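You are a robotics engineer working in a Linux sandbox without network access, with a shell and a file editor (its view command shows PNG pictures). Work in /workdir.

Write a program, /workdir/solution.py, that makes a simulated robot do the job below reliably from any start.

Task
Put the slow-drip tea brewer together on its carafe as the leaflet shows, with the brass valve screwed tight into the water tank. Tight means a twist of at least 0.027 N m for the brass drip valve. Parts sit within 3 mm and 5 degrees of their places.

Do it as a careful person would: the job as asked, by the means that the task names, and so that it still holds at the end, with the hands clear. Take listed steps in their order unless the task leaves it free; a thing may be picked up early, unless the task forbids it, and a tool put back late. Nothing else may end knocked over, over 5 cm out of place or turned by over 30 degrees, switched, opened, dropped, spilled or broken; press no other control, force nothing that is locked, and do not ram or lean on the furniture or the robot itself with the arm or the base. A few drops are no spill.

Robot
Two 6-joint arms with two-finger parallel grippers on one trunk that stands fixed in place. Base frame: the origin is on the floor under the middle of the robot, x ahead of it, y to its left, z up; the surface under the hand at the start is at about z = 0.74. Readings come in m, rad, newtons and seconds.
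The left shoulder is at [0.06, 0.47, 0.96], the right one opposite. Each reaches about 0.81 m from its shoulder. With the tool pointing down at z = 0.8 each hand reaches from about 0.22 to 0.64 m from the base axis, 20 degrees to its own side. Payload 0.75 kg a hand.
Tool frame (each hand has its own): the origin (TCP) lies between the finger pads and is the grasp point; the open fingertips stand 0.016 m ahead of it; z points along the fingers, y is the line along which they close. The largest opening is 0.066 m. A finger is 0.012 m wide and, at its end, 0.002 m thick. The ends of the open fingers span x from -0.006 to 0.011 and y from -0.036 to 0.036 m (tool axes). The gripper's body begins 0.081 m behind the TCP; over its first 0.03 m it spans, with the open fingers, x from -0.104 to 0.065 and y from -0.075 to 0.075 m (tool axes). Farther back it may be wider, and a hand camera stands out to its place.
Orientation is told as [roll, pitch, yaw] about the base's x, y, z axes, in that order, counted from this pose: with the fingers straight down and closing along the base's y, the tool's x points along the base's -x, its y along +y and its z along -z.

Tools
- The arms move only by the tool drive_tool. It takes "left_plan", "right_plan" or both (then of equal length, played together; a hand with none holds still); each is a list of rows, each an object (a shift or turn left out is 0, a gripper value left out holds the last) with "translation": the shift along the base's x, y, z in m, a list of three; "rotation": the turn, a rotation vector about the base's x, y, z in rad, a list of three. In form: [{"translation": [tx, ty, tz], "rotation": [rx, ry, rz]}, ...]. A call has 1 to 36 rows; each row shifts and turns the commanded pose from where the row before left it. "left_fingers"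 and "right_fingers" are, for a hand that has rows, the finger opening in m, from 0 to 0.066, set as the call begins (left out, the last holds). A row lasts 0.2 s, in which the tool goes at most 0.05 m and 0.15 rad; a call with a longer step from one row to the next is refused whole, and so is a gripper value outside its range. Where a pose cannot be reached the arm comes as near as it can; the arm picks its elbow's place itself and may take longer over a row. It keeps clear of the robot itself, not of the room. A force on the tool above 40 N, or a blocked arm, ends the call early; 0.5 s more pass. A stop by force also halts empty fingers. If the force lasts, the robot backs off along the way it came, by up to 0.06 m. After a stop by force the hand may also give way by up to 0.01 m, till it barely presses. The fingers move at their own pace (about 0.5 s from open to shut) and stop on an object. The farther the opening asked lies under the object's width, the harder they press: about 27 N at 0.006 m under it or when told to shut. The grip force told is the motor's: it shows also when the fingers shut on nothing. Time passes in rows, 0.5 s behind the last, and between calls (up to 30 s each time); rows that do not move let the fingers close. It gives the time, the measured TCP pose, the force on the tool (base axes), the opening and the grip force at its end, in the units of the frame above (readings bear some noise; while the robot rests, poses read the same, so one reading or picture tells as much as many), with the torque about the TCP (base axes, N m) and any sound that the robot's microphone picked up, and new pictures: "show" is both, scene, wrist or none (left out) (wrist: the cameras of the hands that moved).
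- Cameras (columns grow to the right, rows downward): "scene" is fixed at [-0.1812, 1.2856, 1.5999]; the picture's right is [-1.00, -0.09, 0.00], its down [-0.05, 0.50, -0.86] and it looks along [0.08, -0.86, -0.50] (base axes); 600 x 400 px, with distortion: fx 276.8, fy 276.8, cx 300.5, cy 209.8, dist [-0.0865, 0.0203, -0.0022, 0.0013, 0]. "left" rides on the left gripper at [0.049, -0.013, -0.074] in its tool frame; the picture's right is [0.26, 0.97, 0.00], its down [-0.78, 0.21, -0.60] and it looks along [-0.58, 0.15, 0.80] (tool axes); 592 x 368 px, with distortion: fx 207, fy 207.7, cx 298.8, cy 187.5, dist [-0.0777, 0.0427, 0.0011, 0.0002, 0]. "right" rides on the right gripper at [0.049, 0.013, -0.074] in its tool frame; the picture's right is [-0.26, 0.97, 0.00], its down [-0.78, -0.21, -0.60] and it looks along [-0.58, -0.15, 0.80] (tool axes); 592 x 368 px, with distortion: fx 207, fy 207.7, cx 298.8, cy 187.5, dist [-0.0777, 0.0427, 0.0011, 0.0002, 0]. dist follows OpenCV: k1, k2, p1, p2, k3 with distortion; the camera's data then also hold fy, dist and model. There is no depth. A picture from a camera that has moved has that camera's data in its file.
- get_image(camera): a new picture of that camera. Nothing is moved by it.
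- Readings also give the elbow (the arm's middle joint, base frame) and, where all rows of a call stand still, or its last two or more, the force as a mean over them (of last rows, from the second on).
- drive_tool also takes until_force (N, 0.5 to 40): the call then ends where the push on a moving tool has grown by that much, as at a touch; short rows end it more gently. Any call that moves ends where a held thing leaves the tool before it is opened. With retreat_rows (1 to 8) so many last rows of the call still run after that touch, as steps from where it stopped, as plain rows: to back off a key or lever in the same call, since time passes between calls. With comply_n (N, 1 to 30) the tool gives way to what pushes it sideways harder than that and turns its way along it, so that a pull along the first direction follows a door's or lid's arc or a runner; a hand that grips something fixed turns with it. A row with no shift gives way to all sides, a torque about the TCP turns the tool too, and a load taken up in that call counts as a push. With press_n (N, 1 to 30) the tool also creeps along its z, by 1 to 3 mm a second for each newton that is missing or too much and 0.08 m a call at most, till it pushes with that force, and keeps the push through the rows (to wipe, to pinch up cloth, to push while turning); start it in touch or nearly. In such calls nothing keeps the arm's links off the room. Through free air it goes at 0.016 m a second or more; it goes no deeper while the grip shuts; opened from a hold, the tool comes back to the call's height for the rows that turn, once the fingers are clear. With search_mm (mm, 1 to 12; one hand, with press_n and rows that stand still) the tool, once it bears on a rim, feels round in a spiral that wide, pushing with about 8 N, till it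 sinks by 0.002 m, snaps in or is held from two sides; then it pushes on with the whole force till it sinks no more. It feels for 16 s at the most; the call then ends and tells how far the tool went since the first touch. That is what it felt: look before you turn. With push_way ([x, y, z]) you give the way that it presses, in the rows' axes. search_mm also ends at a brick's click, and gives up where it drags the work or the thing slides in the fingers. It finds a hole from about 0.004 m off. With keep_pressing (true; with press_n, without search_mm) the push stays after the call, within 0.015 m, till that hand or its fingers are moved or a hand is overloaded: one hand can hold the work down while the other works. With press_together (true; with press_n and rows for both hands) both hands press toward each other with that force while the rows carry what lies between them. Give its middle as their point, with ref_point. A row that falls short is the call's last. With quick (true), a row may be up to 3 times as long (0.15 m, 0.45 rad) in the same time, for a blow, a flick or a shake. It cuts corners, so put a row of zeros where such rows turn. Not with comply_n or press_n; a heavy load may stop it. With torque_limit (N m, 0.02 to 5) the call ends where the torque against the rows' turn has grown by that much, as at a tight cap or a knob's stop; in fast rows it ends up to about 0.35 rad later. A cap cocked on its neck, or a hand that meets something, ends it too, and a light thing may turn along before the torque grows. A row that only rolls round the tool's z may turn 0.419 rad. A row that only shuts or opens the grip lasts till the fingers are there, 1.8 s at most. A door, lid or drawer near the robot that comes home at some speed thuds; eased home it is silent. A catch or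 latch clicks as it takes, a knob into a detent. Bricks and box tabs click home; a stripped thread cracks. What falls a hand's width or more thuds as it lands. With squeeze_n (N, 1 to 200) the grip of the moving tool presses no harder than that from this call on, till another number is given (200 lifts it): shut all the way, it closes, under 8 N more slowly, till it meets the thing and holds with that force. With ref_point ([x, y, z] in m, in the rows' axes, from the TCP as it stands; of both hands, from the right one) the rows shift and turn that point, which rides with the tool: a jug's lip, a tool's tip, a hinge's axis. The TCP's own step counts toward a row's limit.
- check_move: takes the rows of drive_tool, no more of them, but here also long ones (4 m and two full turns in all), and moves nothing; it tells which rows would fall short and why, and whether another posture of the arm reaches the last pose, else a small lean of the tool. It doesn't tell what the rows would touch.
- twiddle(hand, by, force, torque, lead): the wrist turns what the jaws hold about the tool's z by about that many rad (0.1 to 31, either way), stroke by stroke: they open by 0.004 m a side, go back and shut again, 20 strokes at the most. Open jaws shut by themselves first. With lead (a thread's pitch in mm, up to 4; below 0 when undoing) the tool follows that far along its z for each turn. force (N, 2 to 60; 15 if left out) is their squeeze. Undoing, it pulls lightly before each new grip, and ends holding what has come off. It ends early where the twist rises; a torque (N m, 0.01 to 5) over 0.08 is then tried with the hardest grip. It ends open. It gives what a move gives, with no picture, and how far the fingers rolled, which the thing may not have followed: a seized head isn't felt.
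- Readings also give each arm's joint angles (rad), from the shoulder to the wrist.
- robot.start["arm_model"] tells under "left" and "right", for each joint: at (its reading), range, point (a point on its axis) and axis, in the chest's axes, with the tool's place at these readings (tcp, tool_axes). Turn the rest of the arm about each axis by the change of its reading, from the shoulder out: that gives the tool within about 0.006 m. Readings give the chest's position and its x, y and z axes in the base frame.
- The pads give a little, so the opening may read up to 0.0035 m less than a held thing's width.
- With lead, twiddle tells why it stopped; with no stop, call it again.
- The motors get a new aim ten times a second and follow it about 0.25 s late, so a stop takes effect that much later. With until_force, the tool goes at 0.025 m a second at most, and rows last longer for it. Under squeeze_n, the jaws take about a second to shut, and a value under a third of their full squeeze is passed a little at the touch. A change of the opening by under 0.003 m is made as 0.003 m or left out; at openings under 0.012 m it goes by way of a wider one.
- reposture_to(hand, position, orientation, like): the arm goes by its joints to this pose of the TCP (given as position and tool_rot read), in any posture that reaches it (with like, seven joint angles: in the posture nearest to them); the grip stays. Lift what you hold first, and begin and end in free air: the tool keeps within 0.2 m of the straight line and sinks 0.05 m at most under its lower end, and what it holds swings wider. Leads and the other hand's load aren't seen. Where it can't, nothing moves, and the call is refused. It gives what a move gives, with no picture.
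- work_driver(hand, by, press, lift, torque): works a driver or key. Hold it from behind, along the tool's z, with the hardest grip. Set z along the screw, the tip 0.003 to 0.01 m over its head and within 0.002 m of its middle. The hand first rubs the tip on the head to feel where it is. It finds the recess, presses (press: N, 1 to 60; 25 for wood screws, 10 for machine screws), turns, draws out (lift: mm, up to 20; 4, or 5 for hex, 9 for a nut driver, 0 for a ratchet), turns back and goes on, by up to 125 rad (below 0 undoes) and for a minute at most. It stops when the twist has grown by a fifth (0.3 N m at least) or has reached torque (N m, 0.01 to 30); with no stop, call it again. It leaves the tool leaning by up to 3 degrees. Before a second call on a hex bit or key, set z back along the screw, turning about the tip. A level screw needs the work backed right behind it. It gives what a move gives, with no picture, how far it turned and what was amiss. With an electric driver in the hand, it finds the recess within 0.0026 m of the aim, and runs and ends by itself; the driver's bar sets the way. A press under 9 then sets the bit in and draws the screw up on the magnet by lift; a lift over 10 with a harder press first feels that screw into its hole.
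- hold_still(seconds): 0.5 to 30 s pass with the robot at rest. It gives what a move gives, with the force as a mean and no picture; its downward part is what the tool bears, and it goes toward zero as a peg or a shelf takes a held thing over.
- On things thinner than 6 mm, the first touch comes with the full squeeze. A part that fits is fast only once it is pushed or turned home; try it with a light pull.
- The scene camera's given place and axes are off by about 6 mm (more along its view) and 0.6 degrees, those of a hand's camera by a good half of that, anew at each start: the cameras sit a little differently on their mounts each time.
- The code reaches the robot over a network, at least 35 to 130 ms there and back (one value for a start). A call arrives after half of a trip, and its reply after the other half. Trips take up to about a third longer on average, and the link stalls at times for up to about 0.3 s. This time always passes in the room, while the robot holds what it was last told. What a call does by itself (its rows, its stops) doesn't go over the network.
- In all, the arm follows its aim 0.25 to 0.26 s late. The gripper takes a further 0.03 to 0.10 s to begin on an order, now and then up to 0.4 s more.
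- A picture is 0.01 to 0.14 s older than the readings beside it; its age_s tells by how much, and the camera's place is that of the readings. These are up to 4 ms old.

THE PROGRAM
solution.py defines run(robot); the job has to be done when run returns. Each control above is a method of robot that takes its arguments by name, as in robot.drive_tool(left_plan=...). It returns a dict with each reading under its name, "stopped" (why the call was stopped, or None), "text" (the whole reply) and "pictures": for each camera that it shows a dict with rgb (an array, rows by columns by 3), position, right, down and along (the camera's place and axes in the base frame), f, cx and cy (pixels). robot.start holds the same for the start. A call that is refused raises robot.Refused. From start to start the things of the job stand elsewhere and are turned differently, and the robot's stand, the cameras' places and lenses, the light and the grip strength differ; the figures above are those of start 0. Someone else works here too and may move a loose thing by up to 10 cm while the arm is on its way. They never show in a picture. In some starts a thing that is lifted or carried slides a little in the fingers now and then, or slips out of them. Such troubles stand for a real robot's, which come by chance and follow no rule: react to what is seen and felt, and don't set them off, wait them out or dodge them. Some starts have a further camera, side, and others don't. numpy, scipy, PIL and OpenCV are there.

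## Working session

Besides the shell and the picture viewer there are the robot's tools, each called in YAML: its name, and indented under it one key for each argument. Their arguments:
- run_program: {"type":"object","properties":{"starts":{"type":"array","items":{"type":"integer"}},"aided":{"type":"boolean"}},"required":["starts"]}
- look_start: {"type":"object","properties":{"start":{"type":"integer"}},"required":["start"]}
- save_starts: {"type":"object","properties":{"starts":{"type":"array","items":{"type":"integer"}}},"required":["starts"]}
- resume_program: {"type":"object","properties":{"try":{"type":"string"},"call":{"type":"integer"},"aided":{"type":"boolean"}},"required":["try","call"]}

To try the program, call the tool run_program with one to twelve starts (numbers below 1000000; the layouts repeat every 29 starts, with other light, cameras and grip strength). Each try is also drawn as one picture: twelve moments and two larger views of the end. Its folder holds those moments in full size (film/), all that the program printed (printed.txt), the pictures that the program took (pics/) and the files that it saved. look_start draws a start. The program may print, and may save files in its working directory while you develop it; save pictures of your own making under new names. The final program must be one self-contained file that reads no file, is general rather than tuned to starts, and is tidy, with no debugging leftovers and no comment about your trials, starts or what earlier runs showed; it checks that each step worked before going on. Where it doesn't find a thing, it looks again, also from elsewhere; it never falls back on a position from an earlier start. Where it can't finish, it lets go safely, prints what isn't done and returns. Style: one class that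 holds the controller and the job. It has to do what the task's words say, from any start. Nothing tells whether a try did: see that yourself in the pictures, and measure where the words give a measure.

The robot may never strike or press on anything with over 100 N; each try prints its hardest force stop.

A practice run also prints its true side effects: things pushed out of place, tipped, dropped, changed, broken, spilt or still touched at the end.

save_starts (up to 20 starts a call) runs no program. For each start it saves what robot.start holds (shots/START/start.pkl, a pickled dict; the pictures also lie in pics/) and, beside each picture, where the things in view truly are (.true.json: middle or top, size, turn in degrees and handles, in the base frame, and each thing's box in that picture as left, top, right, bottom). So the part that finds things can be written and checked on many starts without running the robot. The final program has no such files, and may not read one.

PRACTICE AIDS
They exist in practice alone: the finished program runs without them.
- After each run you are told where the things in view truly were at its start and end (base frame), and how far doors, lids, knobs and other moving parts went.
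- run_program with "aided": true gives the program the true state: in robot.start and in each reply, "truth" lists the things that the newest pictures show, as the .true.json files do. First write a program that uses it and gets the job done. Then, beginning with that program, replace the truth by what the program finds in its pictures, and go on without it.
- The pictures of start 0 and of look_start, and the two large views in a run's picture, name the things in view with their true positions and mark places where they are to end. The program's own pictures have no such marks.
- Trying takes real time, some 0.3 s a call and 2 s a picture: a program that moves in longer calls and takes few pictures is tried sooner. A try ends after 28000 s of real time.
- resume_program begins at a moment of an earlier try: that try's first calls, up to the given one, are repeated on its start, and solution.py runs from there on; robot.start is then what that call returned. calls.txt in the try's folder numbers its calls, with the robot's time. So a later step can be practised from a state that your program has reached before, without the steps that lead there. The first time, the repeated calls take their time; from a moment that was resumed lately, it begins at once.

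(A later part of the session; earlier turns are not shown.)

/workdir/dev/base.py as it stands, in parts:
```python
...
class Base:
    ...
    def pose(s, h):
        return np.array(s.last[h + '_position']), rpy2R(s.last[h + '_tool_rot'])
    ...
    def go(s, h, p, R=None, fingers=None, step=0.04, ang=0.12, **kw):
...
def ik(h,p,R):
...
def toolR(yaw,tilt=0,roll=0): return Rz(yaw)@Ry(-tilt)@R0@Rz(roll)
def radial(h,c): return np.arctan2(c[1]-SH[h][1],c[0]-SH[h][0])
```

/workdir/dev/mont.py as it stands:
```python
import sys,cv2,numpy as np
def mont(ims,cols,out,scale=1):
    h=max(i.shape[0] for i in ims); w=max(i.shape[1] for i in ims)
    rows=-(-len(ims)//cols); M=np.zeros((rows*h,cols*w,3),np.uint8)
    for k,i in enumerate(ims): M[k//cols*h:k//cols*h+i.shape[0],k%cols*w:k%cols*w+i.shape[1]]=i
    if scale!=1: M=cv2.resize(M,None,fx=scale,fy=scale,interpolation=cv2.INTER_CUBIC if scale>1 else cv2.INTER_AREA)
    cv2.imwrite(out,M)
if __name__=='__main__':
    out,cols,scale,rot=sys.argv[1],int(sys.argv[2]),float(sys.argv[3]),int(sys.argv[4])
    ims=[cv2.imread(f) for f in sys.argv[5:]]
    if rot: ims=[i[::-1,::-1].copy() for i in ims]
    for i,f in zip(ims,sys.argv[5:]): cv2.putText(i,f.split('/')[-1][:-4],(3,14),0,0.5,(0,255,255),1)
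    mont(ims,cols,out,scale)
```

```bash
cd /workdir; cat runs/006_start0/printed.txt | cut -c1-170 | awk 'NR%2==0' | head -34;  F=($(ls runs/006_start0/pics/*.png | grep -v 000_)); echo ${#F[@]}; python3 dev/mont.py pics/a.png 3 1 1 ${F[@]:0:12}
```

```text
go left [0.3817 0.2817 0.95  ] err [-3.4  1.6  6.2] [-0.46 -0.74  0.12] F [0.8, 0.5, 4.6] gap 0.0659 None
go left [0.5671 0.1768 0.8927] err [-0.4 -0.2  2.8] [-0.46  0.14  0.2 ] F [2.1, -1.4, 4.5] gap 0.0659 None
go left [0.533  0.1976 0.8673] err [ -5.    0.9 -19.3] [ 0.55  2.21 -0.82] F [13.0, -6.6, -7.4] gap 0.0659 None
go left [0.4923 0.2224 0.7968] err [ 30.2 -19.2  43.3] [ 5.72 10.27 -0.17] F [11.9, -4.4, -7.9] gap 0.0659 None
go left [0.5671 0.1768 0.8927] err [ 33.7 -18.4  56.5] [ 4.92  9.15 -0.07] F [-20.3, 12.7, -4.1] gap 0.0659 None
go left [0.5671 0.1768 0.95  ] err [ 33.8 -18.9  17.3] [ 5.02  9.22 -0.05] F [-6.0, 4.9, 0.0] gap 0.0659 None
go left [0.4237 0.2239 0.8307] err [ 36.8 -19.1  26.8] [5.36 7.93 0.16] F [0.7, -0.9, 4.7] gap 0.0659 None
go left [0.3913 0.2473 0.8053] err [ 30.6 -20.   10.6] [ 6.28  9.6  -0.67] F [10.3, -6.5, -6.4] gap 0.0659 None
go left [0.3608 0.2692 0.7968] err [ 58.1 -40.1  18.8] [12.31 18.18 -0.77] F [9.3, -5.7, -7.1] gap 0.0659 None
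go left [0.4237 0.2239 0.8307] err [ 58.7 -37.3  29.8] [11.43 16.41  0.18] F [-12.2, 8.6, 0.3] gap 0.0659 None
unreach short glass chamber 0
go left [0.5653 0.0695 0.8373] err [20.9  3.9 24.9] [15.55 19.77  0.95] F [-10.7, 8.8, 0.8] gap 0.0659 None
go left [0.5363 0.0934 0.8668] err [17.2  3.5  1.9] [16.68 21.66  0.79] F [17.8, -13.7, -2.7] gap 0.0659 None
go left [0.5363 0.0934 0.95  ] err [21.5  1.5 -3.6] [16.86 21.81  0.62] F [0.6, 0.1, -7.1] gap 0.0659 None
go left [0.5278 0.4272 0.8507] err [23.   1.5 34.2] [ 2.25 24.48  1.2 ] F [1.8, 0.0, 4.5] gap 0.0659 None
go left [0.4881 0.4319 0.8253] err [19.4  1.3 17.3] [ 2.5  26.76  0.5 ] F [13.2, -1.9, -4.4] gap 0.0659 None
go left [0.4507 0.4364 0.7968] err [19.7  1.1 19.8] [ 2.41 26.54  0.09] F [11.0, -1.0, -6.7] gap 0.0659 None
go left [0.5278 0.4272 0.8507] err [19.1  3.4 28.1] [ 2.45 24.57  1.13] F [-15.4, 1.6, 0.8] gap 0.0659 None
go left [0.5278 0.4272 0.95  ] err [22.3  2.2  6.8] [ 2.73 27.02  1.08] F [-0.3, 0.0, -6.5] gap 0.0659 None
go left [ 0.3064 -0.1292  0.8247] err [ 72.6 132.7  18.2] [22.53 12.7  15.08] F [7.1, -11.0, 1.2] gap 0.0659 None
go left [ 0.2919 -0.0919  0.7993] err [ 69.9 134.2  10. ] [22.03 17.17 13.28] F [8.5, -13.2, -6.4] gap 0.0659 None
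go left [ 0.2783 -0.0568  0.7968] err [ 68.9 134.6  12.3] [20.72 19.77 11.36] F [7.8, -9.8, -7.5] gap 0.0659 None
go left [ 0.3064 -0.1292  0.8247] err [ 69.5 134.9  26.4] [21.52 12.5  14.91] F [-10.3, 17.2, 0.7] gap 0.0659 None
go left [ 0.3064 -0.1292  0.95  ] err [ 70.9 131.6  24.8] [21.7  12.18 14.88] F [-13.1, 19.0, -5.7] gap 0.0659 None
go left [ 0.3574 -0.024   0.8747] err [ 71.3 131.   26.6] [20.08 15.46 14.88] F [3.9, -5.0, 4.5] gap 0.0659 None
go left [0.3376 0.0107 0.8493] err [ 69.3 132.3  12.2] [19.16 20.24 13.38] F [11.0, -9.5, -4.0] gap 0.0659 None
go left [0.3189 0.0434 0.7968] err [ 70.4 130.1  16.6] [17.49 22.39 10.78] F [8.8, -7.6, -6.0] gap 0.0659 None
go left [ 0.3574 -0.024   0.8747] err [ 70.5 132.4  26.5] [19.22 15.26 15.22] F [-12.0, 12.0, -1.4] gap 0.0659 None
go left [ 0.3574 -0.024   0.95  ] err [ 70.1 132.2   3.6] [21.29 16.71 15.2 ] F [0.5, -1.4, -6.6] gap 0.0659 None
go left [0.3033 0.133  0.8227] err [ 71.7 130.6  35.7] [18.22 16.34 14.91] F [0.9, -1.6, 5.7] gap 0.0659 None
go left [0.2809 0.1662 0.7973] err [ 68.4 131.1  22.9] [16.81 21.38 12.79] F [9.8, -5.6, -5.9] gap 0.0659 None
go left [0.2599 0.1974 0.7968] err [ 69.1 130.2  24.6] [15.19 23.24 10.66] F [9.6, -3.5, -6.3] gap 0.0659 None
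go left [0.3033 0.133  0.8227] err [ 68.9 133.6  31.1] [17.79 16.49 15.41] F [-8.7, 5.8, 1.5] gap 0.0659 None
go left [0.3033 0.133  0.95  ] err [ 71.4 131.7  15.9] [19.47 18.22 15.04] F [0.7, -0.9, -6.8] gap 0.0659 None
23
```

View /workdir/pics/a.png

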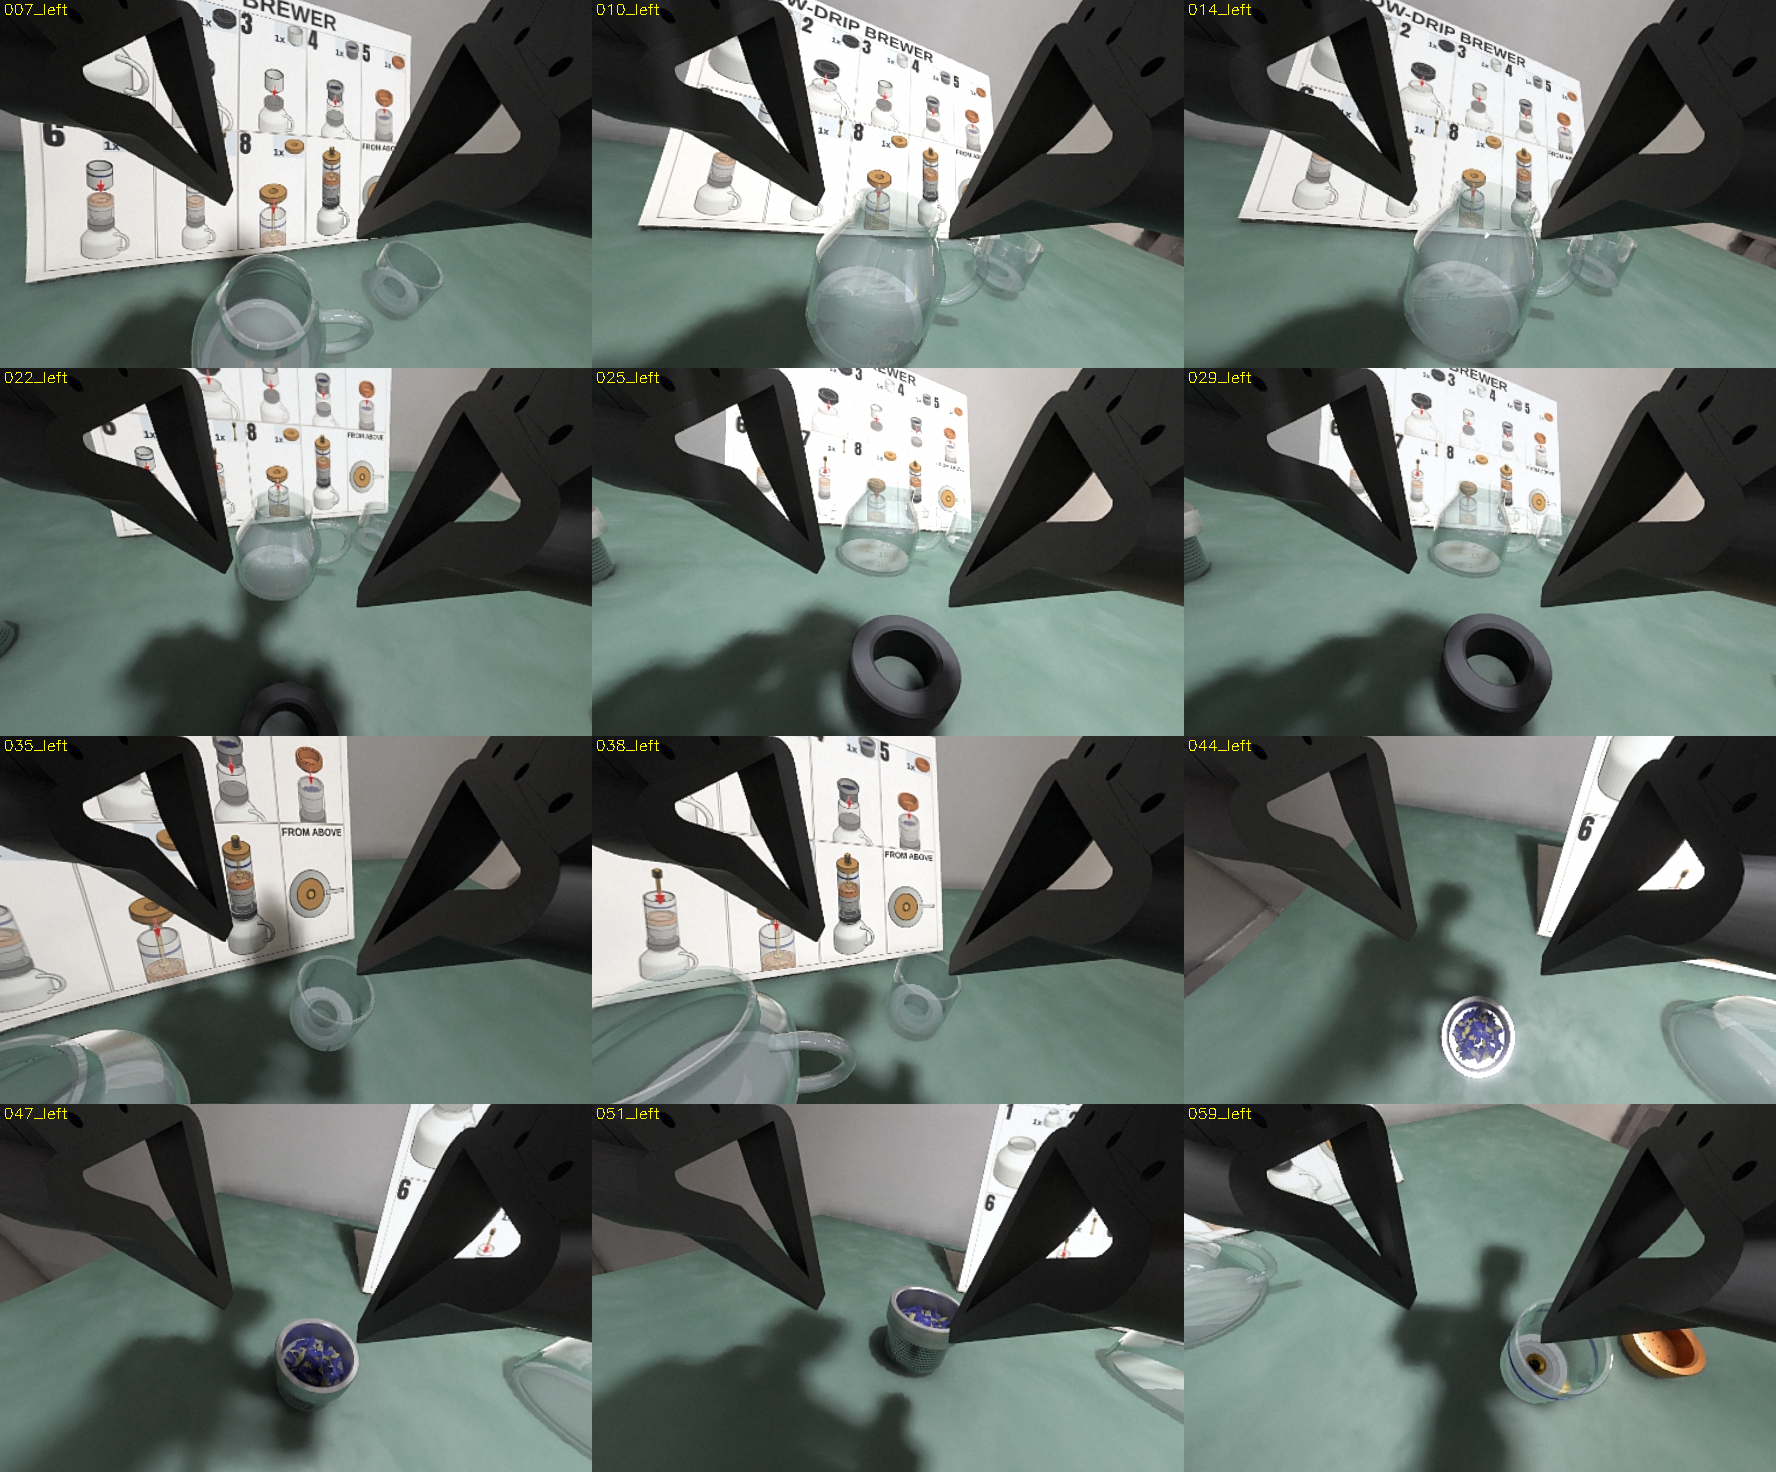

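```bash
cd /workdir; cat > dev/e4.py <<'E'
def run(robot):
    b = Base(robot)
    h='left'
    def chk(p,R):
        p0,Ra=b.pose(h)
        r=robot.check_move(left_plan=[{'translation':(p-p0).tolist(),'rotation':Rot.from_matrix(R@Ra.T).as_rotvec().tolist()}])
        q=ik(h,p,R)
        print(p.round(3), None if q is None else q.round(2), r['text'][:400].replace('\n',' | '))
        return r
    for c in ([0.49,0.22,0.797],[0.36,0.27,0.797],[0.36,0.1,0.797],[0.4,0.1,0.95]):
        for tilt in (0.75,0.95,1.2,1.5):
            r=chk(np.array(c),toolR(radial(h,c),tilt))
    print(r)
    c=[0.49,0.22,0.797]
    b.go(h,[0.49,0.22,0.9],toolR(radial(h,c),0.7))
    b.go(h,[0.45,0.25,0.83],toolR(radial(h,c),0.7))
    r=b.go(h,[0.45,0.25,0.83],toolR(radial(h,c),1.1)); print(r['text']); print({k:v for k,v in r.items() if k not in('text','truth')})
E
cat dev/base.py dev/e4.py > solution.py
```

```text
(no output)
```

run_program:
  starts: [0]

```text
start 0: the program ran to its end; ended at 6 s after 19 calls; force stops 0; side effects: none; picture: runs/007_start0/film.png
truly, at the start (base frame, m): glass carafe middle [0.555, 0.169, 0.784], turned -106.0 degrees; black collar middle [0.411, 0.217, 0.753], turned -151.0 degrees; short glass chamber middle [0.583, 0.038, 0.769], turned 36.0 degrees; steel flower basket middle [0.52, 0.415, 0.763], turned -77.0 degrees; copper shower plate middle [0.292, -0.128, 0.75], turned -135.0 degrees; blue-striped water tank middle [0.343, -0.025, 0.775], turned 90.0 degrees; bamboo lid middle [0.289, 0.131, 0.749], turned -120.0 degrees; brass drip valve middle [0.314, 0.324, 0.803], turned -59.0 degrees; bamboo valve holder middle [0.314, 0.324, 0.751], turned -59.0 degrees
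truly, at the end (base frame, m): glass carafe middle [0.555, 0.169, 0.784], turned -106.0 degrees; black collar middle [0.411, 0.217, 0.753], turned -151.0 degrees; steel flower basket middle [0.52, 0.415, 0.763], turned -77.0 degrees; copper shower plate middle [0.292, -0.128, 0.75], turned -135.0 degrees; blue-striped water tank middle [0.343, -0.025, 0.775], turned 90.0 degrees; bamboo lid middle [0.289, 0.131, 0.749], turned -120.0 degrees; brass drip valve middle [0.314, 0.324, 0.803], turned -59.0 degrees; bamboo valve holder middle [0.314, 0.324, 0.751], turned -59.0 degrees; leaflet middle [0.75, 0.159, 0.873], turned -88.0 degrees
9 m and 0.593 rad; another posture of the arm reaches the last pose)", 'left hand would fall short': "row 1 (row 1: the arm can't take that pose from this posture; short by 0.079 m and 0.593 rad; another posture of the arm reaches the last pose)", 'pictures': {}}
go left [0.49 0.22 0.9 ] err [-2.6  0.2  4.6] [-0.43  0.05 -0.58] F [0.7, -0.6, 6.1] gap 0.0659 None
go left [0.45 0.25 0.83] err [11.9 -9.9 27.8] [-0.26 -0.18  0.04] F [2.3, 1.8, 5.5] gap 0.0659 None
go left [0.45 0.25 0.83] err [11.8 -9.8 27.5] [11.28 19.75 -0.03] F [2.1, 1.7, 4.4] gap 0.0659 None
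time: 5.8
left_position: [0.4618, 0.2402, 0.8575]
left_tool_rot: [-0.004, -0.703, -0.524]
left_ft_force: [2.1, 1.7, 4.4]
left_moment: [0.03, 0.32, -0.06]
left_finger_gap: 0.0659
left_grip_force: 0.0
left_joint angles: [0.517, 0.262, 0.0, 2.157, 0.374, 0.023, -0.38]
left_elbow: [0.177, 0.4033, 1.2342]
left hand out of reach, approached as far as the arm can: row 1 (row 1: the arm can't take that pose from this posture; short by 0.001 m and 0.105 rad)
right_position: [0.3373, -0.1063, 1.0096]
right_tool_rot: [-0.012, 0.008, 0.002]
right_ft_force: [3.2, 3.1, 1.6]
right_moment: [-0.07, 0.14, 0.01]
right_finger_gap: 0.0659
right_grip_force: 0.1
right_joint angles: [0.92, 0.358, 0.0, 1.25, 0.0, 1.55, 0.916]
right_elbow: [0.1571, -0.3421, 1.22]
left joints allow a turn about the tool's z of: [2.967, -5.061]
chest position: [-0.0001, 0.0001, 0.9599]
chest axes: [[1.0, 0.0, 0.0], [0.0, 1.0, 0.0], [0.0, 0.0, 1.0]]
{'stopped': None, 'time': 5.8, 'left_position': [0.4618, 0.2402, 0.8575], 'left_tool_rot': [-0.004, -0.703, -0.524], 'left_ft_force': [2.1, 1.7, 4.4], 'left_moment': [0.03, 0.32, -0.06], 'left_finger_gap': 0.0659, 'left_grip_force': 0.0, 'left_joint angles': [0.517, 0.262, 0.0, 2.157, 0.374, 0.023, -0.38], 'left_elbow': [0.177, 0.4033, 1.2342], 'left hand out of reach, approached as far as the arm can': "row 1 (row 1: the arm can't take that pose from this posture; short by 0.001 m and 0.105 rad)", 'right_position': [0.3373, -0.1063, 1.0096], 'right_tool_rot': [-0.012, 0.008, 0.002], 'right_ft_force': [3.2, 3.1, 1.6], 'right_moment': [-0.07, 0.14, 0.01], 'right_finger_gap': 0.0659, 'right_grip_force': 0.1, 'right_joint angles': [0.92, 0.358, 0.0, 1.25, 0.0, 1.55, 0.916], 'right_elbow': [0.1571, -0.3421, 1.22], "left joints allow a turn about the tool's z of": [2.967, -5.061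], 'chest position': [-0.0001, 0.0001, 0.9599], 'chest axes': [[1.0, 0.0, 0.0], [0.0, 1.0, 0.0], [0.0, 0.0, 1.0]], 'pictures': {}}
```

```bash
cd /workdir; cat runs/007_start0/printed.txt | cut -c1-700
```

```text
[0.49  0.22  0.797] [ 0.53  0.5   2.06 -0.   -0.17  0.  ] left hand would fall short: row 1 (row 1: the arm can't take that pose from this posture; short by 0.032 m and 0.087 rad; another posture of the arm reaches the last pose)
[0.49  0.22  0.797] [ 0.53  0.55  2.15 -0.   -0.51 -0.  ] left hand would fall short: row 1 (row 1: the arm can't take that pose from this posture; short by 0.075 m and 0.262 rad; another posture of the arm reaches the last pose)
[0.49  0.22  0.797] [ 0.53  0.67  2.21 -0.   -0.93 -0.  ] left hand would fall short: row 1 (row 1: the arm can't take that pose from this posture; short by 0.112 m and 0.471 rad; another posture of the arm reaches the last pose)
[0.49  0.22  0.797] [ 0.53  0.86  2.17 -0.   -1.4  -0.  ] left hand would fall short: row 1 (row 1: the arm can't take that pose from this posture; short by 0.137 m and 0.698 rad; another posture of the arm reaches the last pose)
[0.36  0.27  0.797] [ 0.59  0.28  2.58 -0.   -0.47 -0.  ] left hand would fall short: row 1 (row 1: the arm can't take that pose from this posture; short by 0.056 m and 0.192 rad; another posture of the arm reaches the last pose)
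[0.36  0.27  0.797] [ 0.59  0.41  2.65 -0.   -0.87 -0.  ] left hand would fall short: row 1 (row 1: the arm can't take that pose from this posture; short by 0.082 m and 0.314 rad; another posture of the arm reaches the last pose)
[0.36  0.27  0.797] [ 0.59  0.64  2.68 -0.   -1.38 -0.  ] left hand would fall short: row 1 (row 1: the arm can't take that pose from this posture; short by 0.113 m and 0.524 rad; another posture of the arm reaches the last pose)
[0.36  0.27  0.797] [ 0.59  0.95  2.6  -0.   -1.9  -0.  ] left hand would fall short: row 1 (row 1: the arm can't take that pose from this posture; short by 0.134 m and 0.75 rad; no clear posture reaches the last pose from here; it does with the tool turned by [-0.017, 0.0, -0.262] rad about the base axes)
[0.36  0.1   0.797] [ 0.89  0.46  2.14 -0.   -0.22 -0.  ] left hand would fall short: row 1 (row 1: the arm can't take that pose from this posture; short by 0.041 m and 0.14 rad; another posture of the arm reaches the last pose)
[0.36  0.1   0.797] [ 0.89  0.52  2.24 -0.   -0.56 -0.  ] left hand would fall short: row 1 (row 1: the arm can't take that pose from this posture; short by 0.09 m and 0.332 rad; another posture of the arm reaches the last pose)
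[0.36  0.1   0.797] [ 0.89  0.65  2.29 -0.   -0.99 -0.  ] left hand would fall short: row 1 (row 1: the arm can't take that pose from this posture; short by 0.129 m and 0.559 rad; another posture of the arm reaches the last pose)
[0.36  0.1   0.797] [ 0.89  0.86  2.25 -0.   -1.46 -0.  ] left hand would fall short: row 1 (row 1: the arm can't take that pose from this posture; short by 0.156 m and 0.785 rad; another posture of the arm reaches the last pose)
[0.4  0.1  0.95] [ 0.83  0.16  1.94  0.    0.3  -0.  ] every row is in reach
[0.4  0.1  0.95] [ 0.83  0.14  2.08 -0.   -0.03  0.  ] every row is in reach
[0.4  0.1  0.95] [ 0.83  0.19  2.22 -0.   -0.46 -0.  ] left hand would fall short: row 1 (row 1: the arm can't take that pose from this posture; short by 0.05 m and 0.314 rad; another posture of the arm reaches the last pose)
[0.4  0.1  0.95] [ 0.83  0.33  2.29 -0.   -0.98 -0.  ] left hand would fall short: row 1 (row 1: the arm can't take that pose from this posture; short by 0.079 m and 0.593 rad; another posture of the arm reaches the last pose)
{'stopped': None, 'text': "left hand would fall short: row 1 (row 1: the arm can't take that pose from this posture; short by 0.079 m and 0.593 rad; another posture of the arm reaches the last pose)", 'left hand would fall short': "row 1 (row 1: the arm can't take that pose from this posture; short by 0.079 m and 0.593 rad; another posture of the arm reaches the last pose)", 'pictures': {}}
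go left [0.49 0.22 0.9 ] err [-2.6  0.2  4.6] [-0.43  0.05 -0.58] F [0.7, -0.6, 6.1] gap 0.0659 None
go left [0.45 0.25 0.83] err [11.9 -9.9 27.8] [-0.26 -0.18  0.04] F [2.3, 1.8, 5.5] gap 0.0659 None
go left [0.45 0.25 0.83] err [11.8 -9.8 27.5] [11.28 19.75 -0.03] F [2.1, 1.7, 4.4] gap 0.0659 None
time: 5.8
left_position: [0.4618, 0.2402, 0.8575]
left_tool_rot: [-0.004, -0.703, -0.524]
left_ft_force: [2.1, 1.7, 4.4]
left_moment: [0.03, 0.32, -0.06]
left_finger_gap: 0.0659
left_grip_force: 0.0
left_joint angles: [0.517, 0.262, 0.0, 2.157, 0.374, 0.023, -0.38]
left_elbow: [0.177, 0.4033, 1.2342]
left hand out of reach, approached as far as the arm can: row 1 (row 1: the arm can't take that pose from this posture; short by 0.001 m and 0.105 rad)
right_position: [0.3373, -0.1063, 1.0096]
right_tool_rot: [-0.012, 0.008, 0.002]
right_ft_force: [3.2, 3.1, 1.6]
right_moment: [-0.07, 0.14, 0.01]
right_finger_gap: 0.0659
right_grip_force: 0.1
right_joint angles: [0.92, 0.358, 0.0, 1.25, 0.0, 1.55, 0.916]
right_elbow: [0.1571, -0.3421, 1.22]
left joints allow a turn about the tool's z of: [2.967, -5.061]
chest position: [-0.0001, 0.0001, 0.9599]
chest axes: [[1.0, 0.0, 0.0], [0.0, 1.0, 0.0], [0.0, 0.0, 1.0]]
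{'stopped': None, 'time': 5.8, 'left_position': [0.4618, 0.2402, 0.8575], 'left_tool_rot': [-0.004, -0.703, -0.524], 'left_ft_force': [2.1, 1.7, 4.4], 'left_moment': [0.03, 0.32, -0.06], 'left_finger_gap': 0.0659, 'left_grip_force': 0.0, 'left_joint angles': [0.517, 0.262, 0.0, 2.157, 0.374, 0.023, -0.38], 'left_elbow': [0.177, 0.4033, 1.2342], 'left hand out of reach, approached as far as the arm can': "row 1 (row 1: the arm can't take that pose from this posture; short by 0.001 m and 0.105 rad)", 'right_position': [0.3373, -0.1063, 1.0096], 'right_tool_rot': [-0.012, 0.008, 0.002], 'right_ft_force': [3.2, 3.1, 1.6], 'right_moment': [-0.07, 0.14, 0.01], 'right_finger_gap': 0.0659, 'right_gr
```

```bash
cd /workdir; cat > dev/base.py <<'E'
import numpy as np, cv2, pickle, os, time
from scipy.spatial.transform import Rotation as Rot
R0 = np.diag([-1., 1., -1.])
def rpy2R(r): return Rot.from_euler('xyz', r).as_matrix() @ R0
def R2rpy(R): return Rot.from_matrix(R @ R0).as_euler('xyz')
UP,FORE,HAND,BEND=np.hypot(.3,.0595),.3,.1998,np.arctan2(.0595,.3)
SH={'left':np.array([.06,.47,.96]),'right':np.array([.06,-.47,.96])}
SG={'left':np.array([-1,1,1,-1,1,-1.]),'right':np.ones(6)}
def Rz(a): return np.array([[np.cos(a),-np.sin(a),0],[np.sin(a),np.cos(a),0],[0,0,1]])
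def Ry(a): return np.array([[np.cos(a),0,np.sin(a)],[0,1,0],[-np.sin(a),0,np.cos(a)]])
def Rx(a): return np.array([[1,0,0],[0,np.cos(a),-np.sin(a)],[0,np.sin(a),np.cos(a)]])
def ik(h,p,R):
    w=p-HAND*R[:,2]-SH[h]; r=np.hypot(w[0],w[1]); d=np.linalg.norm(w)
    if d>UP+FORE-0.003: return None
    a1=np.arctan2(w[1],w[0]); e=np.arccos((d*d-UP*UP-FORE*FORE)/(2*UP*FORE))
    a2=np.arctan2(r,w[2])-np.arctan2(FORE*np.sin(e),UP+FORE*np.cos(e))-BEND; a3=e+BEND
    M=(Rz(a1)@Ry(a2+a3)).T@R
    a5=np.arccos(np.clip(M[2,2],-1,1)); a4=np.arctan2(M[1,2],M[0,2]); a6=np.arctan2(M[2,1],-M[2,0])
    return np.array([a1,a2,a3,a4,a5,a6])
def ok(q): return q is not None and abs(q[3])<1.2 and 0.2<q[4]<2.1 and q[1]<1.18 and abs(q[5])<2.9 and q[2]>0.45
def fk(h,q,full=False):
    A=Rz(q[0]); B=A@Ry(q[1]); C=B@Ry(q[2]); D=C@Rz(q[3]); E=D@Ry(q[4]); R=E@Rz(q[5])
    e=SH[h]+B@[.0595,0,.3]; w=e+FORE*C[:,2]; p=w+HAND*R[:,2]
    if full: return p,R,np.array([SH[h],SH[h],e,w,w,w]),np.array([A[:,2],A[:,1],A[:,1],C[:,2],D[:,1],R[:,2]])
    return p,R
def toolR(yaw,tilt=0,roll=0): return Rz(yaw)@Ry(-tilt)@R0@Rz(roll)
def radial(h,c): return np.arctan2(c[1]-SH[h][1],c[0]-SH[h][0])
def qread(h,r): return np.array(r[h+'_joint angles'])[[0,1,3,4,5,6]]*SG[h]
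class Base:
    def __init__(s, robot):
        s.robot = robot; s.last = robot.start; s.log=[]; s.moves=[]
        s.cmd = {h: s.pose(h) for h in ('left', 'right')}
    def pose(s, h):
        return np.array(s.last[h + '_position']), rpy2R(s.last[h + '_tool_rot'])
    def rows(s, h, p, R, step=0.04, ang=0.12, line=False):
        p0, Ra = s.cmd[h]
        rv = Rot.from_matrix(R @ Ra.T).as_rotvec(); d = p - p0
        n = int(max(1, np.ceil(np.linalg.norm(d) / step), np.ceil(np.linalg.norm(rv) / ang)))
        if line: return [{'translation': (d / n).tolist(), 'rotation': (rv / n).tolist()}] * n
        qa,qb=ik(h,p0,Ra),ik(h,p,R)
        while True:
            P=[fk(h,qa+(qb-qa)*t) for t in np.linspace(0,1,n+1)]
            rows=[(b[0]-a[0],Rot.from_matrix(b[1]@a[1].T).as_rotvec()) for a,b in zip(P,P[1:])]
            if all(np.linalg.norm(a)<=step*1.1 and np.linalg.norm(b)<=ang*1.1 for a,b in rows): break
            n+=1
        return [{'translation':a.tolist(),'rotation':b.tolist()} for a,b in rows]
    def go(s, h, p, R=None, fingers=None, step=0.04, ang=0.12, line=False, still=0, say=True, **kw):
        p = np.array(p, float); R = s.cmd[h][1] if R is None else R
        rows = s.rows(h, p, R, step, ang, line)+[{'translation':[0,0,0]}]*still
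        while rows:
            a = {h + '_plan': rows[:36]}; rows = rows[36:]
            if fingers is not None: a[h + '_fingers'] = fingers
            s.last = s.robot.drive_tool(**a, **kw)
        s.cmd[h] = (p, R)
        s.moves.append((h,p,R,{k:v for k,v in s.last.items() if k not in('pictures','text')}))
        q, Q = s.pose(h)
        odd=[k+': '+str(v)[:150] for k,v in s.last.items() if 'reach' in k or 'sound' in k]
        if say or odd or s.last['stopped']: print('go', h, p.round(3), 'err', ((q - p) * 1000).round(1), np.degrees(Rot.from_matrix(Q @ R.T).as_rotvec()).round(2), 'F', s.last[h + '_ft_force'], 'gap', s.last[h + '_finger_gap'], s.last['stopped'],odd or '')
        return s.last
    def snap(s, cam, tag=''):
        r = s.robot.get_image(camera=cam)
        s.log.append((tag, cam, r, {k:v for k,v in s.last.items() if k not in('pictures','text')})); return r
    def save(s, name='log.pkl'):
        pickle.dump((s.log,s.moves,s.robot.start), open(name, 'wb'))
E
cat > dev/e5.py <<'E'
def run(robot):
    b = Base(robot)
    T={}
    for t in robot.start['truth']: T[t['name']]=np.array(t['centre'])
    rng=np.random.default_rng(int(robot.start['left_position'][0]*1e4))
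    park={'left':[0.3,0.55,1.08],'right':[0.3,-0.55,1.08]}
    b.go('right',park['right'],toolR(0))
    for h in ('left','right'):
        for n,c in T.items():
            if n in('leaflet','bamboo valve holder'): continue
            yaw=radial(h,c); u=np.array([np.cos(yaw),np.sin(yaw),0])
            dist=np.linalg.norm((c-SH[h])[:2])
            if dist>0.7: continue
            top=2*c[2]-0.74 if n!='brass drip valve' else 0.855
            for tilt in np.arange(0,0.8,0.1):
                if ok(ik(h,np.array([c[0],c[1],0.93]),toolR(yaw,tilt))): break
            else: continue
            R=toolR(yaw,tilt); hi=np.array([c[0],c[1],0.93])
            b.go(h,hi,R,say=False,still=2); b.snap(h,n+' hi')
            p=np.array([c[0],c[1],top+0.045])-u*0.01
            if n not in('brass drip valve',):
                b.go(h,p,R,say=False,line=True,still=2); b.snap(h,n+' lo')
                b.go(h,hi,R,say=False,line=True)
        k=0
        while k<10:
            c=np.array([rng.uniform(0.25,0.55),rng.uniform(-0.1,0.4)*(1 if h=='left' else -1),rng.uniform(0.93,1.1)])
            R=Rx(rng.normal(0,0.15))@toolR(radial(h,c)+rng.normal(0,0.2),rng.uniform(-0.4,0.5),rng.uniform(-1,1))
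            if not ok(ik(h,c,R)): continue
            b.go(h,c,R,say=False,still=2); b.snap(h,'rand'); k+=1
        b.go(h,park[h],toolR(0))
    b.save()
E
cat dev/base.py dev/e5.py > solution.py
```

```text
(no output)
```

run_program:
  starts: [0,3,9]
  aided: true

```text
start 0: the program ran to its end; ended at 125 s after 95 calls; force stops 0; side effects: none; picture: runs/008_start0/film.png
truly, at the start (base frame, m): glass carafe middle [0.555, 0.169, 0.784], turned -106.0 degrees; black collar middle [0.411, 0.217, 0.753], turned -151.0 degrees; short glass chamber middle [0.583, 0.038, 0.769], turned 36.0 degrees; steel flower basket middle [0.52, 0.415, 0.763], turned -77.0 degrees; copper shower plate middle [0.292, -0.128, 0.75], turned -135.0 degrees; blue-striped water tank middle [0.343, -0.025, 0.775], turned 90.0 degrees; bamboo lid middle [0.289, 0.131, 0.749], turned -120.0 degrees; brass drip valve middle [0.314, 0.324, 0.803], turned -59.0 degrees; bamboo valve holder middle [0.314, 0.324, 0.751], turned -59.0 degrees
truly, at the end (base frame, m): glass carafe middle [0.555, 0.169, 0.784], turned -106.0 degrees; black collar middle [0.411, 0.217, 0.753], turned -151.0 degrees; short glass chamber middle [0.583, 0.038, 0.769], turned 36.0 degrees; steel flower basket middle [0.52, 0.415, 0.763], turned -77.0 degrees; copper shower plate middle [0.292, -0.128, 0.75], turned -135.0 degrees; blue-striped water tank middle [0.343, -0.025, 0.775], turned 90.0 degrees; bamboo lid middle [0.289, 0.131, 0.749], turned -120.0 degrees; brass drip valve middle [0.314, 0.324, 0.803], turned -59.0 degrees; bamboo valve holder middle [0.314, 0.324, 0.751], turned -59.0 degrees
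go right [ 0.3  -0.55  1.08] err [3.6 0.7 5.6] [ 1.09  0.4  -0.  ] F [9.4, -3.3, 4.7] gap 0.0659 None 
go left [0.3  0.55 1.08] err [4.3 0.6 0.3] [-1.2   0.06  0.12] F [10.2, 3.0, 4.1] gap 0.0659 None 
go right [ 0.3  -0.55  1.08] err [ 5.4 -1.1  4.6] [1.2  0.12 0.11] F [9.8, -2.8, 5.2] gap 0.0659 None

start 3: the program ran to its end; ended at 123 s after 90 calls; force stops 0; side effects: none; picture: runs/008_start3/film.png
truly, at the start (base frame, m): glass carafe middle [0.484, -0.081, 0.784], turned -86.0 degrees; black collar middle [0.47, 0.347, 0.753], turned -63.0 degrees; short glass chamber middle [0.485, -0.357, 0.769], turned -111.0 degrees; steel flower basket middle [0.54, 0.076, 0.763], turned 160.0 degrees; copper shower plate middle [0.598, -0.186, 0.75], turned -162.0 degrees; blue-striped water tank middle [0.446, 0.062, 0.775], turned 162.0 degrees; bamboo lid middle [0.543, 0.222, 0.749], turned 22.0 degrees; brass drip valve middle [0.417, 0.158, 0.803], turned -78.0 degrees; bamboo valve holder middle [0.417, 0.158, 0.751], turned -78.0 degrees
truly, at the end (base frame, m): glass carafe middle [0.484, -0.081, 0.784], turned -86.0 degrees; black collar middle [0.47, 0.347, 0.753], turned -63.0 degrees; short glass chamber middle [0.485, -0.357, 0.769], turned -111.0 degrees; steel flower basket middle [0.596, 0.018, 0.763], turned 156.0 degrees; copper shower plate middle [0.598, -0.186, 0.75], turned -162.0 degrees; blue-striped water tank middle [0.446, 0.062, 0.775], turned 162.0 degrees; bamboo lid middle [0.543, 0.222, 0.749], turned 22.0 degrees; brass drip valve middle [0.417, 0.158, 0.803], turned -78.0 degrees; pink-capped rose tube middle [0.184, 0.881, 0.798], turned 20.0 degrees
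go right [ 0.3  -0.55  1.08] err [3.7 0.5 2.7] [ 1.03  0.69 -0.01] F [10.1, -2.1, 6.5] gap 0.0659 None 
go left [0.3  0.55 1.08] err [ 0.5  0.7 -2.1] [-1.32  1.6   0.02] F [1.3, 0.6, -7.4] gap 0.0659 None 
go right [ 0.3  -0.55  1.08] err [ 4.6 -0.2  1.8] [1.09 0.12 0.17] F [10.3, -2.7, 3.5] gap 0.0659 None

start 9: the program ran to its end; ended at 121 s after 95 calls; force stops 0; side effects: none; picture: runs/008_start9/film.png
truly, at the start (base frame, m): glass carafe middle [0.319, -0.106, 0.784], turned -101.0 degrees; black collar middle [0.48, 0.226, 0.753], turned -6.0 degrees; short glass chamber middle [0.504, -0.258, 0.769], turned -136.0 degrees; steel flower basket middle [0.366, 0.106, 0.763], turned -76.0 degrees; copper shower plate middle [0.521, 0.08, 0.75], turned -96.0 degrees; blue-striped water tank middle [0.453, -0.028, 0.775], turned -6.0 degrees; bamboo lid middle [0.63, 0.115, 0.749], turned -166.0 degrees; brass drip valve middle [0.524, 0.311, 0.803], turned -122.0 degrees; bamboo valve holder middle [0.524, 0.311, 0.751], turned -122.0 degrees
truly, at the end (base frame, m): glass carafe middle [0.319, -0.106, 0.784], turned -101.0 degrees; black collar middle [0.48, 0.226, 0.753], turned -6.0 degrees; short glass chamber middle [0.504, -0.258, 0.769], turned -136.0 degrees; steel flower basket middle [0.366, 0.106, 0.763], turned -76.0 degrees; copper shower plate middle [0.521, 0.08, 0.75], turned -96.0 degrees; blue-striped water tank middle [0.453, -0.028, 0.775], turned -6.0 degrees; bamboo lid middle [0.63, 0.115, 0.749], turned -166.0 degrees; brass drip valve middle [0.524, 0.311, 0.803], turned -122.0 degrees
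go right [ 0.3  -0.55  1.08] err [1.8 0.2 0.8] [ 1.2   0.69 -0.24] F [11.4, -2.5, 6.5] gap 0.0659 None 
go left [0.3  0.55 1.08] err [ 6.2 -3.5  7.9] [-1.38 -0.11 -0.12] F [9.6, 1.8, 5.4] gap 0.0659 None 
go right [ 0.3  -0.55  1.08] err [ 6.3 -1.5  3.1] [1.09 0.12 0.23] F [11.5, -3.1, 5.2] gap 0.0659 None
```

```bash
cd /workdir; ls runs; cat runs/008*/printed.txt | cut -c1-300
```

```text
002_start1
004_start0
005_start0
006_start0
007_start0
008_start0
008_start3
008_start9
go right [ 0.3  -0.55  1.08] err [3.6 0.7 5.6] [ 1.09  0.4  -0.  ] F [9.4, -3.3, 4.7] gap 0.0659 None 
go left [0.3  0.55 1.08] err [4.3 0.6 0.3] [-1.2   0.06  0.12] F [10.2, 3.0, 4.1] gap 0.0659 None 
go right [ 0.3  -0.55  1.08] err [ 5.4 -1.1  4.6] [1.2  0.12 0.11] F [9.8, -2.8, 5.2] gap 0.0659 None 
go right [ 0.3  -0.55  1.08] err [3.7 0.5 2.7] [ 1.03  0.69 -0.01] F [10.1, -2.1, 6.5] gap 0.0659 None 
go left [0.3  0.55 1.08] err [ 0.5  0.7 -2.1] [-1.32  1.6   0.02] F [1.3, 0.6, -7.4] gap 0.0659 None 
go right [ 0.3  -0.55  1.08] err [ 4.6 -0.2  1.8] [1.09 0.12 0.17] F [10.3, -2.7, 3.5] gap 0.0659 None 
go right [ 0.3  -0.55  1.08] err [1.8 0.2 0.8] [ 1.2   0.69 -0.24] F [11.4, -2.5, 6.5] gap 0.0659 None 
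go left [0.3  0.55 1.08] err [ 6.2 -3.5  7.9] [-1.38 -0.11 -0.12] F [9.6, 1.8, 5.4] gap 0.0659 None 
go right [ 0.3  -0.55  1.08] err [ 6.3 -1.5  3.1] [1.09 0.12 0.23] F [11.5, -3.1, 5.2] gap 0.0659 None 
```

```bash
cd /workdir; cat > dev/an1.py <<'E'
import sys; sys.path.insert(0,'/workdir/dev')
from base import *
np.set_printoptions(suppress=True,precision=3,linewidth=170)
for run in ('008_start0','008_start3','008_start9'):
    log,moves,start=pickle.load(open(f'/workdir/runs/{run}/log.pkl','rb'))
    for H in('left','right'):
        prev=None;E=[];TAU=[];D=[];Q=[]
        for h,p,R,r in moves:
            if h!=H: continue
            qc=ik(h,p,R); q=ik(h,np.array(r[h+'_position']),rpy2R(r[h+'_tool_rot']))
            if q is None: q=qread(h,r)
            pp,RR,P,A=fk(h,q,True)
            Jm=np.vstack([np.cross(A,pp-P).T,A.T]); tau=Jm.T@np.r_[r[h+'_ft_force'],r[h+'_moment']]
            if prev is not None: E.append(q-qc);TAU.append(tau);D.append(qc-prev);Q.append(q)
            prev=qc
        E,TAU,D,Q=map(np.array,(E,TAU,D,Q))
        print(run,H)
        for j in range(6):
            m=np.abs(D[:,j])>0.06
            X=np.c_[np.ones(m.sum()),np.sign(D[m,j])]
            c,*_=np.linalg.lstsq(X,E[m,j],rcond=None); res=E[m,j]-X@c
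            X2=np.c_[np.ones(len(E)),TAU[:,j]]; c2,*_=np.linalg.lstsq(X2,E[:,j],rcond=None); res2=E[:,j]-X2@c2
            print('  j',j+1,'mrad: mean %.1f dir %.1f res %.1f'%(c[0]*1e3,c[1]*1e3,res.std()*1e3),' | vs tau: c %.1f  slope %.2f mrad/Nm res %.1f; tau sd %.2f'%(c2[0]*1e3,c2[1]*1e3,res2.std()*1e3,TAU[:,j].std()))
E
python3 dev/an1.py
```

```text
008_start0 left
  j 1 mrad: mean 6.9 dir -2.7 res 5.6  | vs tau: c 5.6  slope 2.13 mrad/Nm res 4.9; tau sd 0.34
  j 2 mrad: mean 1.6 dir -18.1 res 6.3  | vs tau: c 3.0  slope 0.70 mrad/Nm res 19.2; tau sd 1.85
  j 3 mrad: mean 19.1 dir -11.4 res 16.1  | vs tau: c 18.1  slope 3.00 mrad/Nm res 15.7; tau sd 3.82
  j 4 mrad: mean -10.9 dir -0.6 res 8.4  | vs tau: c -11.9  slope 0.47 mrad/Nm res 5.5; tau sd 0.15
  j 5 mrad: mean -6.7 dir -2.8 res 12.9  | vs tau: c -6.7  slope -2.43 mrad/Nm res 10.8; tau sd 2.93
  j 6 mrad: mean 8.6 dir 3.3 res 7.4  | vs tau: c 9.0  slope -14.32 mrad/Nm res 5.9; tau sd 0.03
008_start0 right
  j 1 mrad: mean -6.5 dir -1.9 res 4.3  | vs tau: c -7.6  slope 0.45 mrad/Nm res 4.2; tau sd 0.42
  j 2 mrad: mean 3.5 dir -16.6 res 5.3  | vs tau: c -0.4  slope 2.18 mrad/Nm res 16.4; tau sd 2.09
  j 3 mrad: mean 2.6 dir -11.3 res 11.4  | vs tau: c 1.4  slope 2.90 mrad/Nm res 10.9; tau sd 3.99
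  j 4 mrad: mean 10.9 dir -3.2 res 13.8  | vs tau: c 17.7  slope -8.27 mrad/Nm res 11.0; tau sd 0.14
  j 5 mrad: mean 4.4 dir -2.5 res 9.6  | vs tau: c 5.1  slope -1.69 mrad/Nm res 8.9; tau sd 2.59
  j 6 mrad: mean -9.9 dir 4.8 res 11.4  | vs tau: c -12.1  slope 91.09 mrad/Nm res 9.8; tau sd 0.03
008_start3 left
  j 1 mrad: mean 9.9 dir -2.1 res 4.6  | vs tau: c 8.9  slope 7.07 mrad/Nm res 3.0; tau sd 0.39
  j 2 mrad: mean 2.0 dir -18.0 res 10.4  | vs tau: c 4.0  slope 1.00 mrad/Nm res 19.5; tau sd 1.95
  j 3 mrad: mean 7.1 dir -3.9 res 17.5  | vs tau: c 5.4  slope 0.69 mrad/Nm res 18.6; tau sd 4.34
  j 4 mrad: mean -18.2 dir 1.3 res 7.5  | vs tau: c -20.4  slope 0.55 mrad/Nm res 6.1; tau sd 0.15
  j 5 mrad: mean 8.6 dir -2.6 res 14.5  | vs tau: c 9.4  slope -0.77 mrad/Nm res 15.2; tau sd 3.17
  j 6 mrad: mean 11.8 dir -1.0 res 6.2  | vs tau: c 13.6  slope -0.03 mrad/Nm res 7.3; tau sd 0.04
008_start3 right
  j 1 mrad: mean -6.1 dir -1.9 res 2.8  | vs tau: c -6.6  slope 1.26 mrad/Nm res 2.6; tau sd 0.55
  j 2 mrad: mean 6.1 dir -18.4 res 7.3  | vs tau: c 8.2  slope -1.63 mrad/Nm res 20.0; tau sd 2.21
  j 3 mrad: mean 13.8 dir -14.0 res 16.6  | vs tau: c 11.0  slope 2.73 mrad/Nm res 18.2; tau sd 4.74
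  j 4 mrad: mean 14.8 dir -1.1 res 5.3  | vs tau: c 15.1  slope -0.39 mrad/Nm res 4.0; tau sd 0.19
  j 5 mrad: mean 1.4 dir -3.8 res 13.8  | vs tau: c 2.0  slope -1.09 mrad/Nm res 13.7; tau sd 3.72
  j 6 mrad: mean -8.4 dir -0.0 res 5.4  | vs tau: c -9.3  slope 46.78 mrad/Nm res 4.5; tau sd 0.04
008_start9 left
  j 1 mrad: mean 5.8 dir -1.5 res 7.1  | vs tau: c 5.5  slope 1.90 mrad/Nm res 5.8; tau sd 0.43
  j 2 mrad: mean 0.1 dir -20.7 res 10.9  | vs tau: c 2.7  slope -1.11 mrad/Nm res 21.8; tau sd 2.31
  j 3 mrad: mean 14.7 dir -17.2 res 24.2  | vs tau: c 12.8  slope 3.54 mrad/Nm res 24.4; tau sd 4.46
  j 4 mrad: mean -18.1 dir -1.2 res 9.9  | vs tau: c -19.3  slope 6.04 mrad/Nm res 6.6; tau sd 0.17
  j 5 mrad: mean 1.1 dir -4.7 res 17.3  | vs tau: c 1.1  slope -2.38 mrad/Nm res 15.1; tau sd 3.35
  j 6 mrad: mean 4.7 dir 2.1 res 8.9  | vs tau: c 10.3  slope 53.94 mrad/Nm res 8.4; tau sd 0.03
008_start9 right
  j 1 mrad: mean -7.2 dir -0.8 res 6.0  | vs tau: c -7.5  slope 3.70 mrad/Nm res 4.9; tau sd 0.32
  j 2 mrad: mean 2.1 dir -13.5 res 10.0  | vs tau: c 2.0  slope -0.06 mrad/Nm res 16.5; tau sd 2.17
  j 3 mrad: mean 12.1 dir -12.6 res 22.0  | vs tau: c 11.9  slope 2.45 mrad/Nm res 22.9; tau sd 4.53
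  j 4 mrad: mean 15.1 dir -1.9 res 11.4  | vs tau: c 17.0  slope 22.20 mrad/Nm res 6.8; tau sd 0.16
  j 5 mrad: mean 1.1 dir -4.7 res 16.4  | vs tau: c 1.3  slope -1.36 mrad/Nm res 16.6; tau sd 3.03
  j 6 mrad: mean -15.5 dir -2.6 res 13.1  | vs tau: c -13.1  slope 167.85 mrad/Nm res 9.0; tau sd 0.02
```

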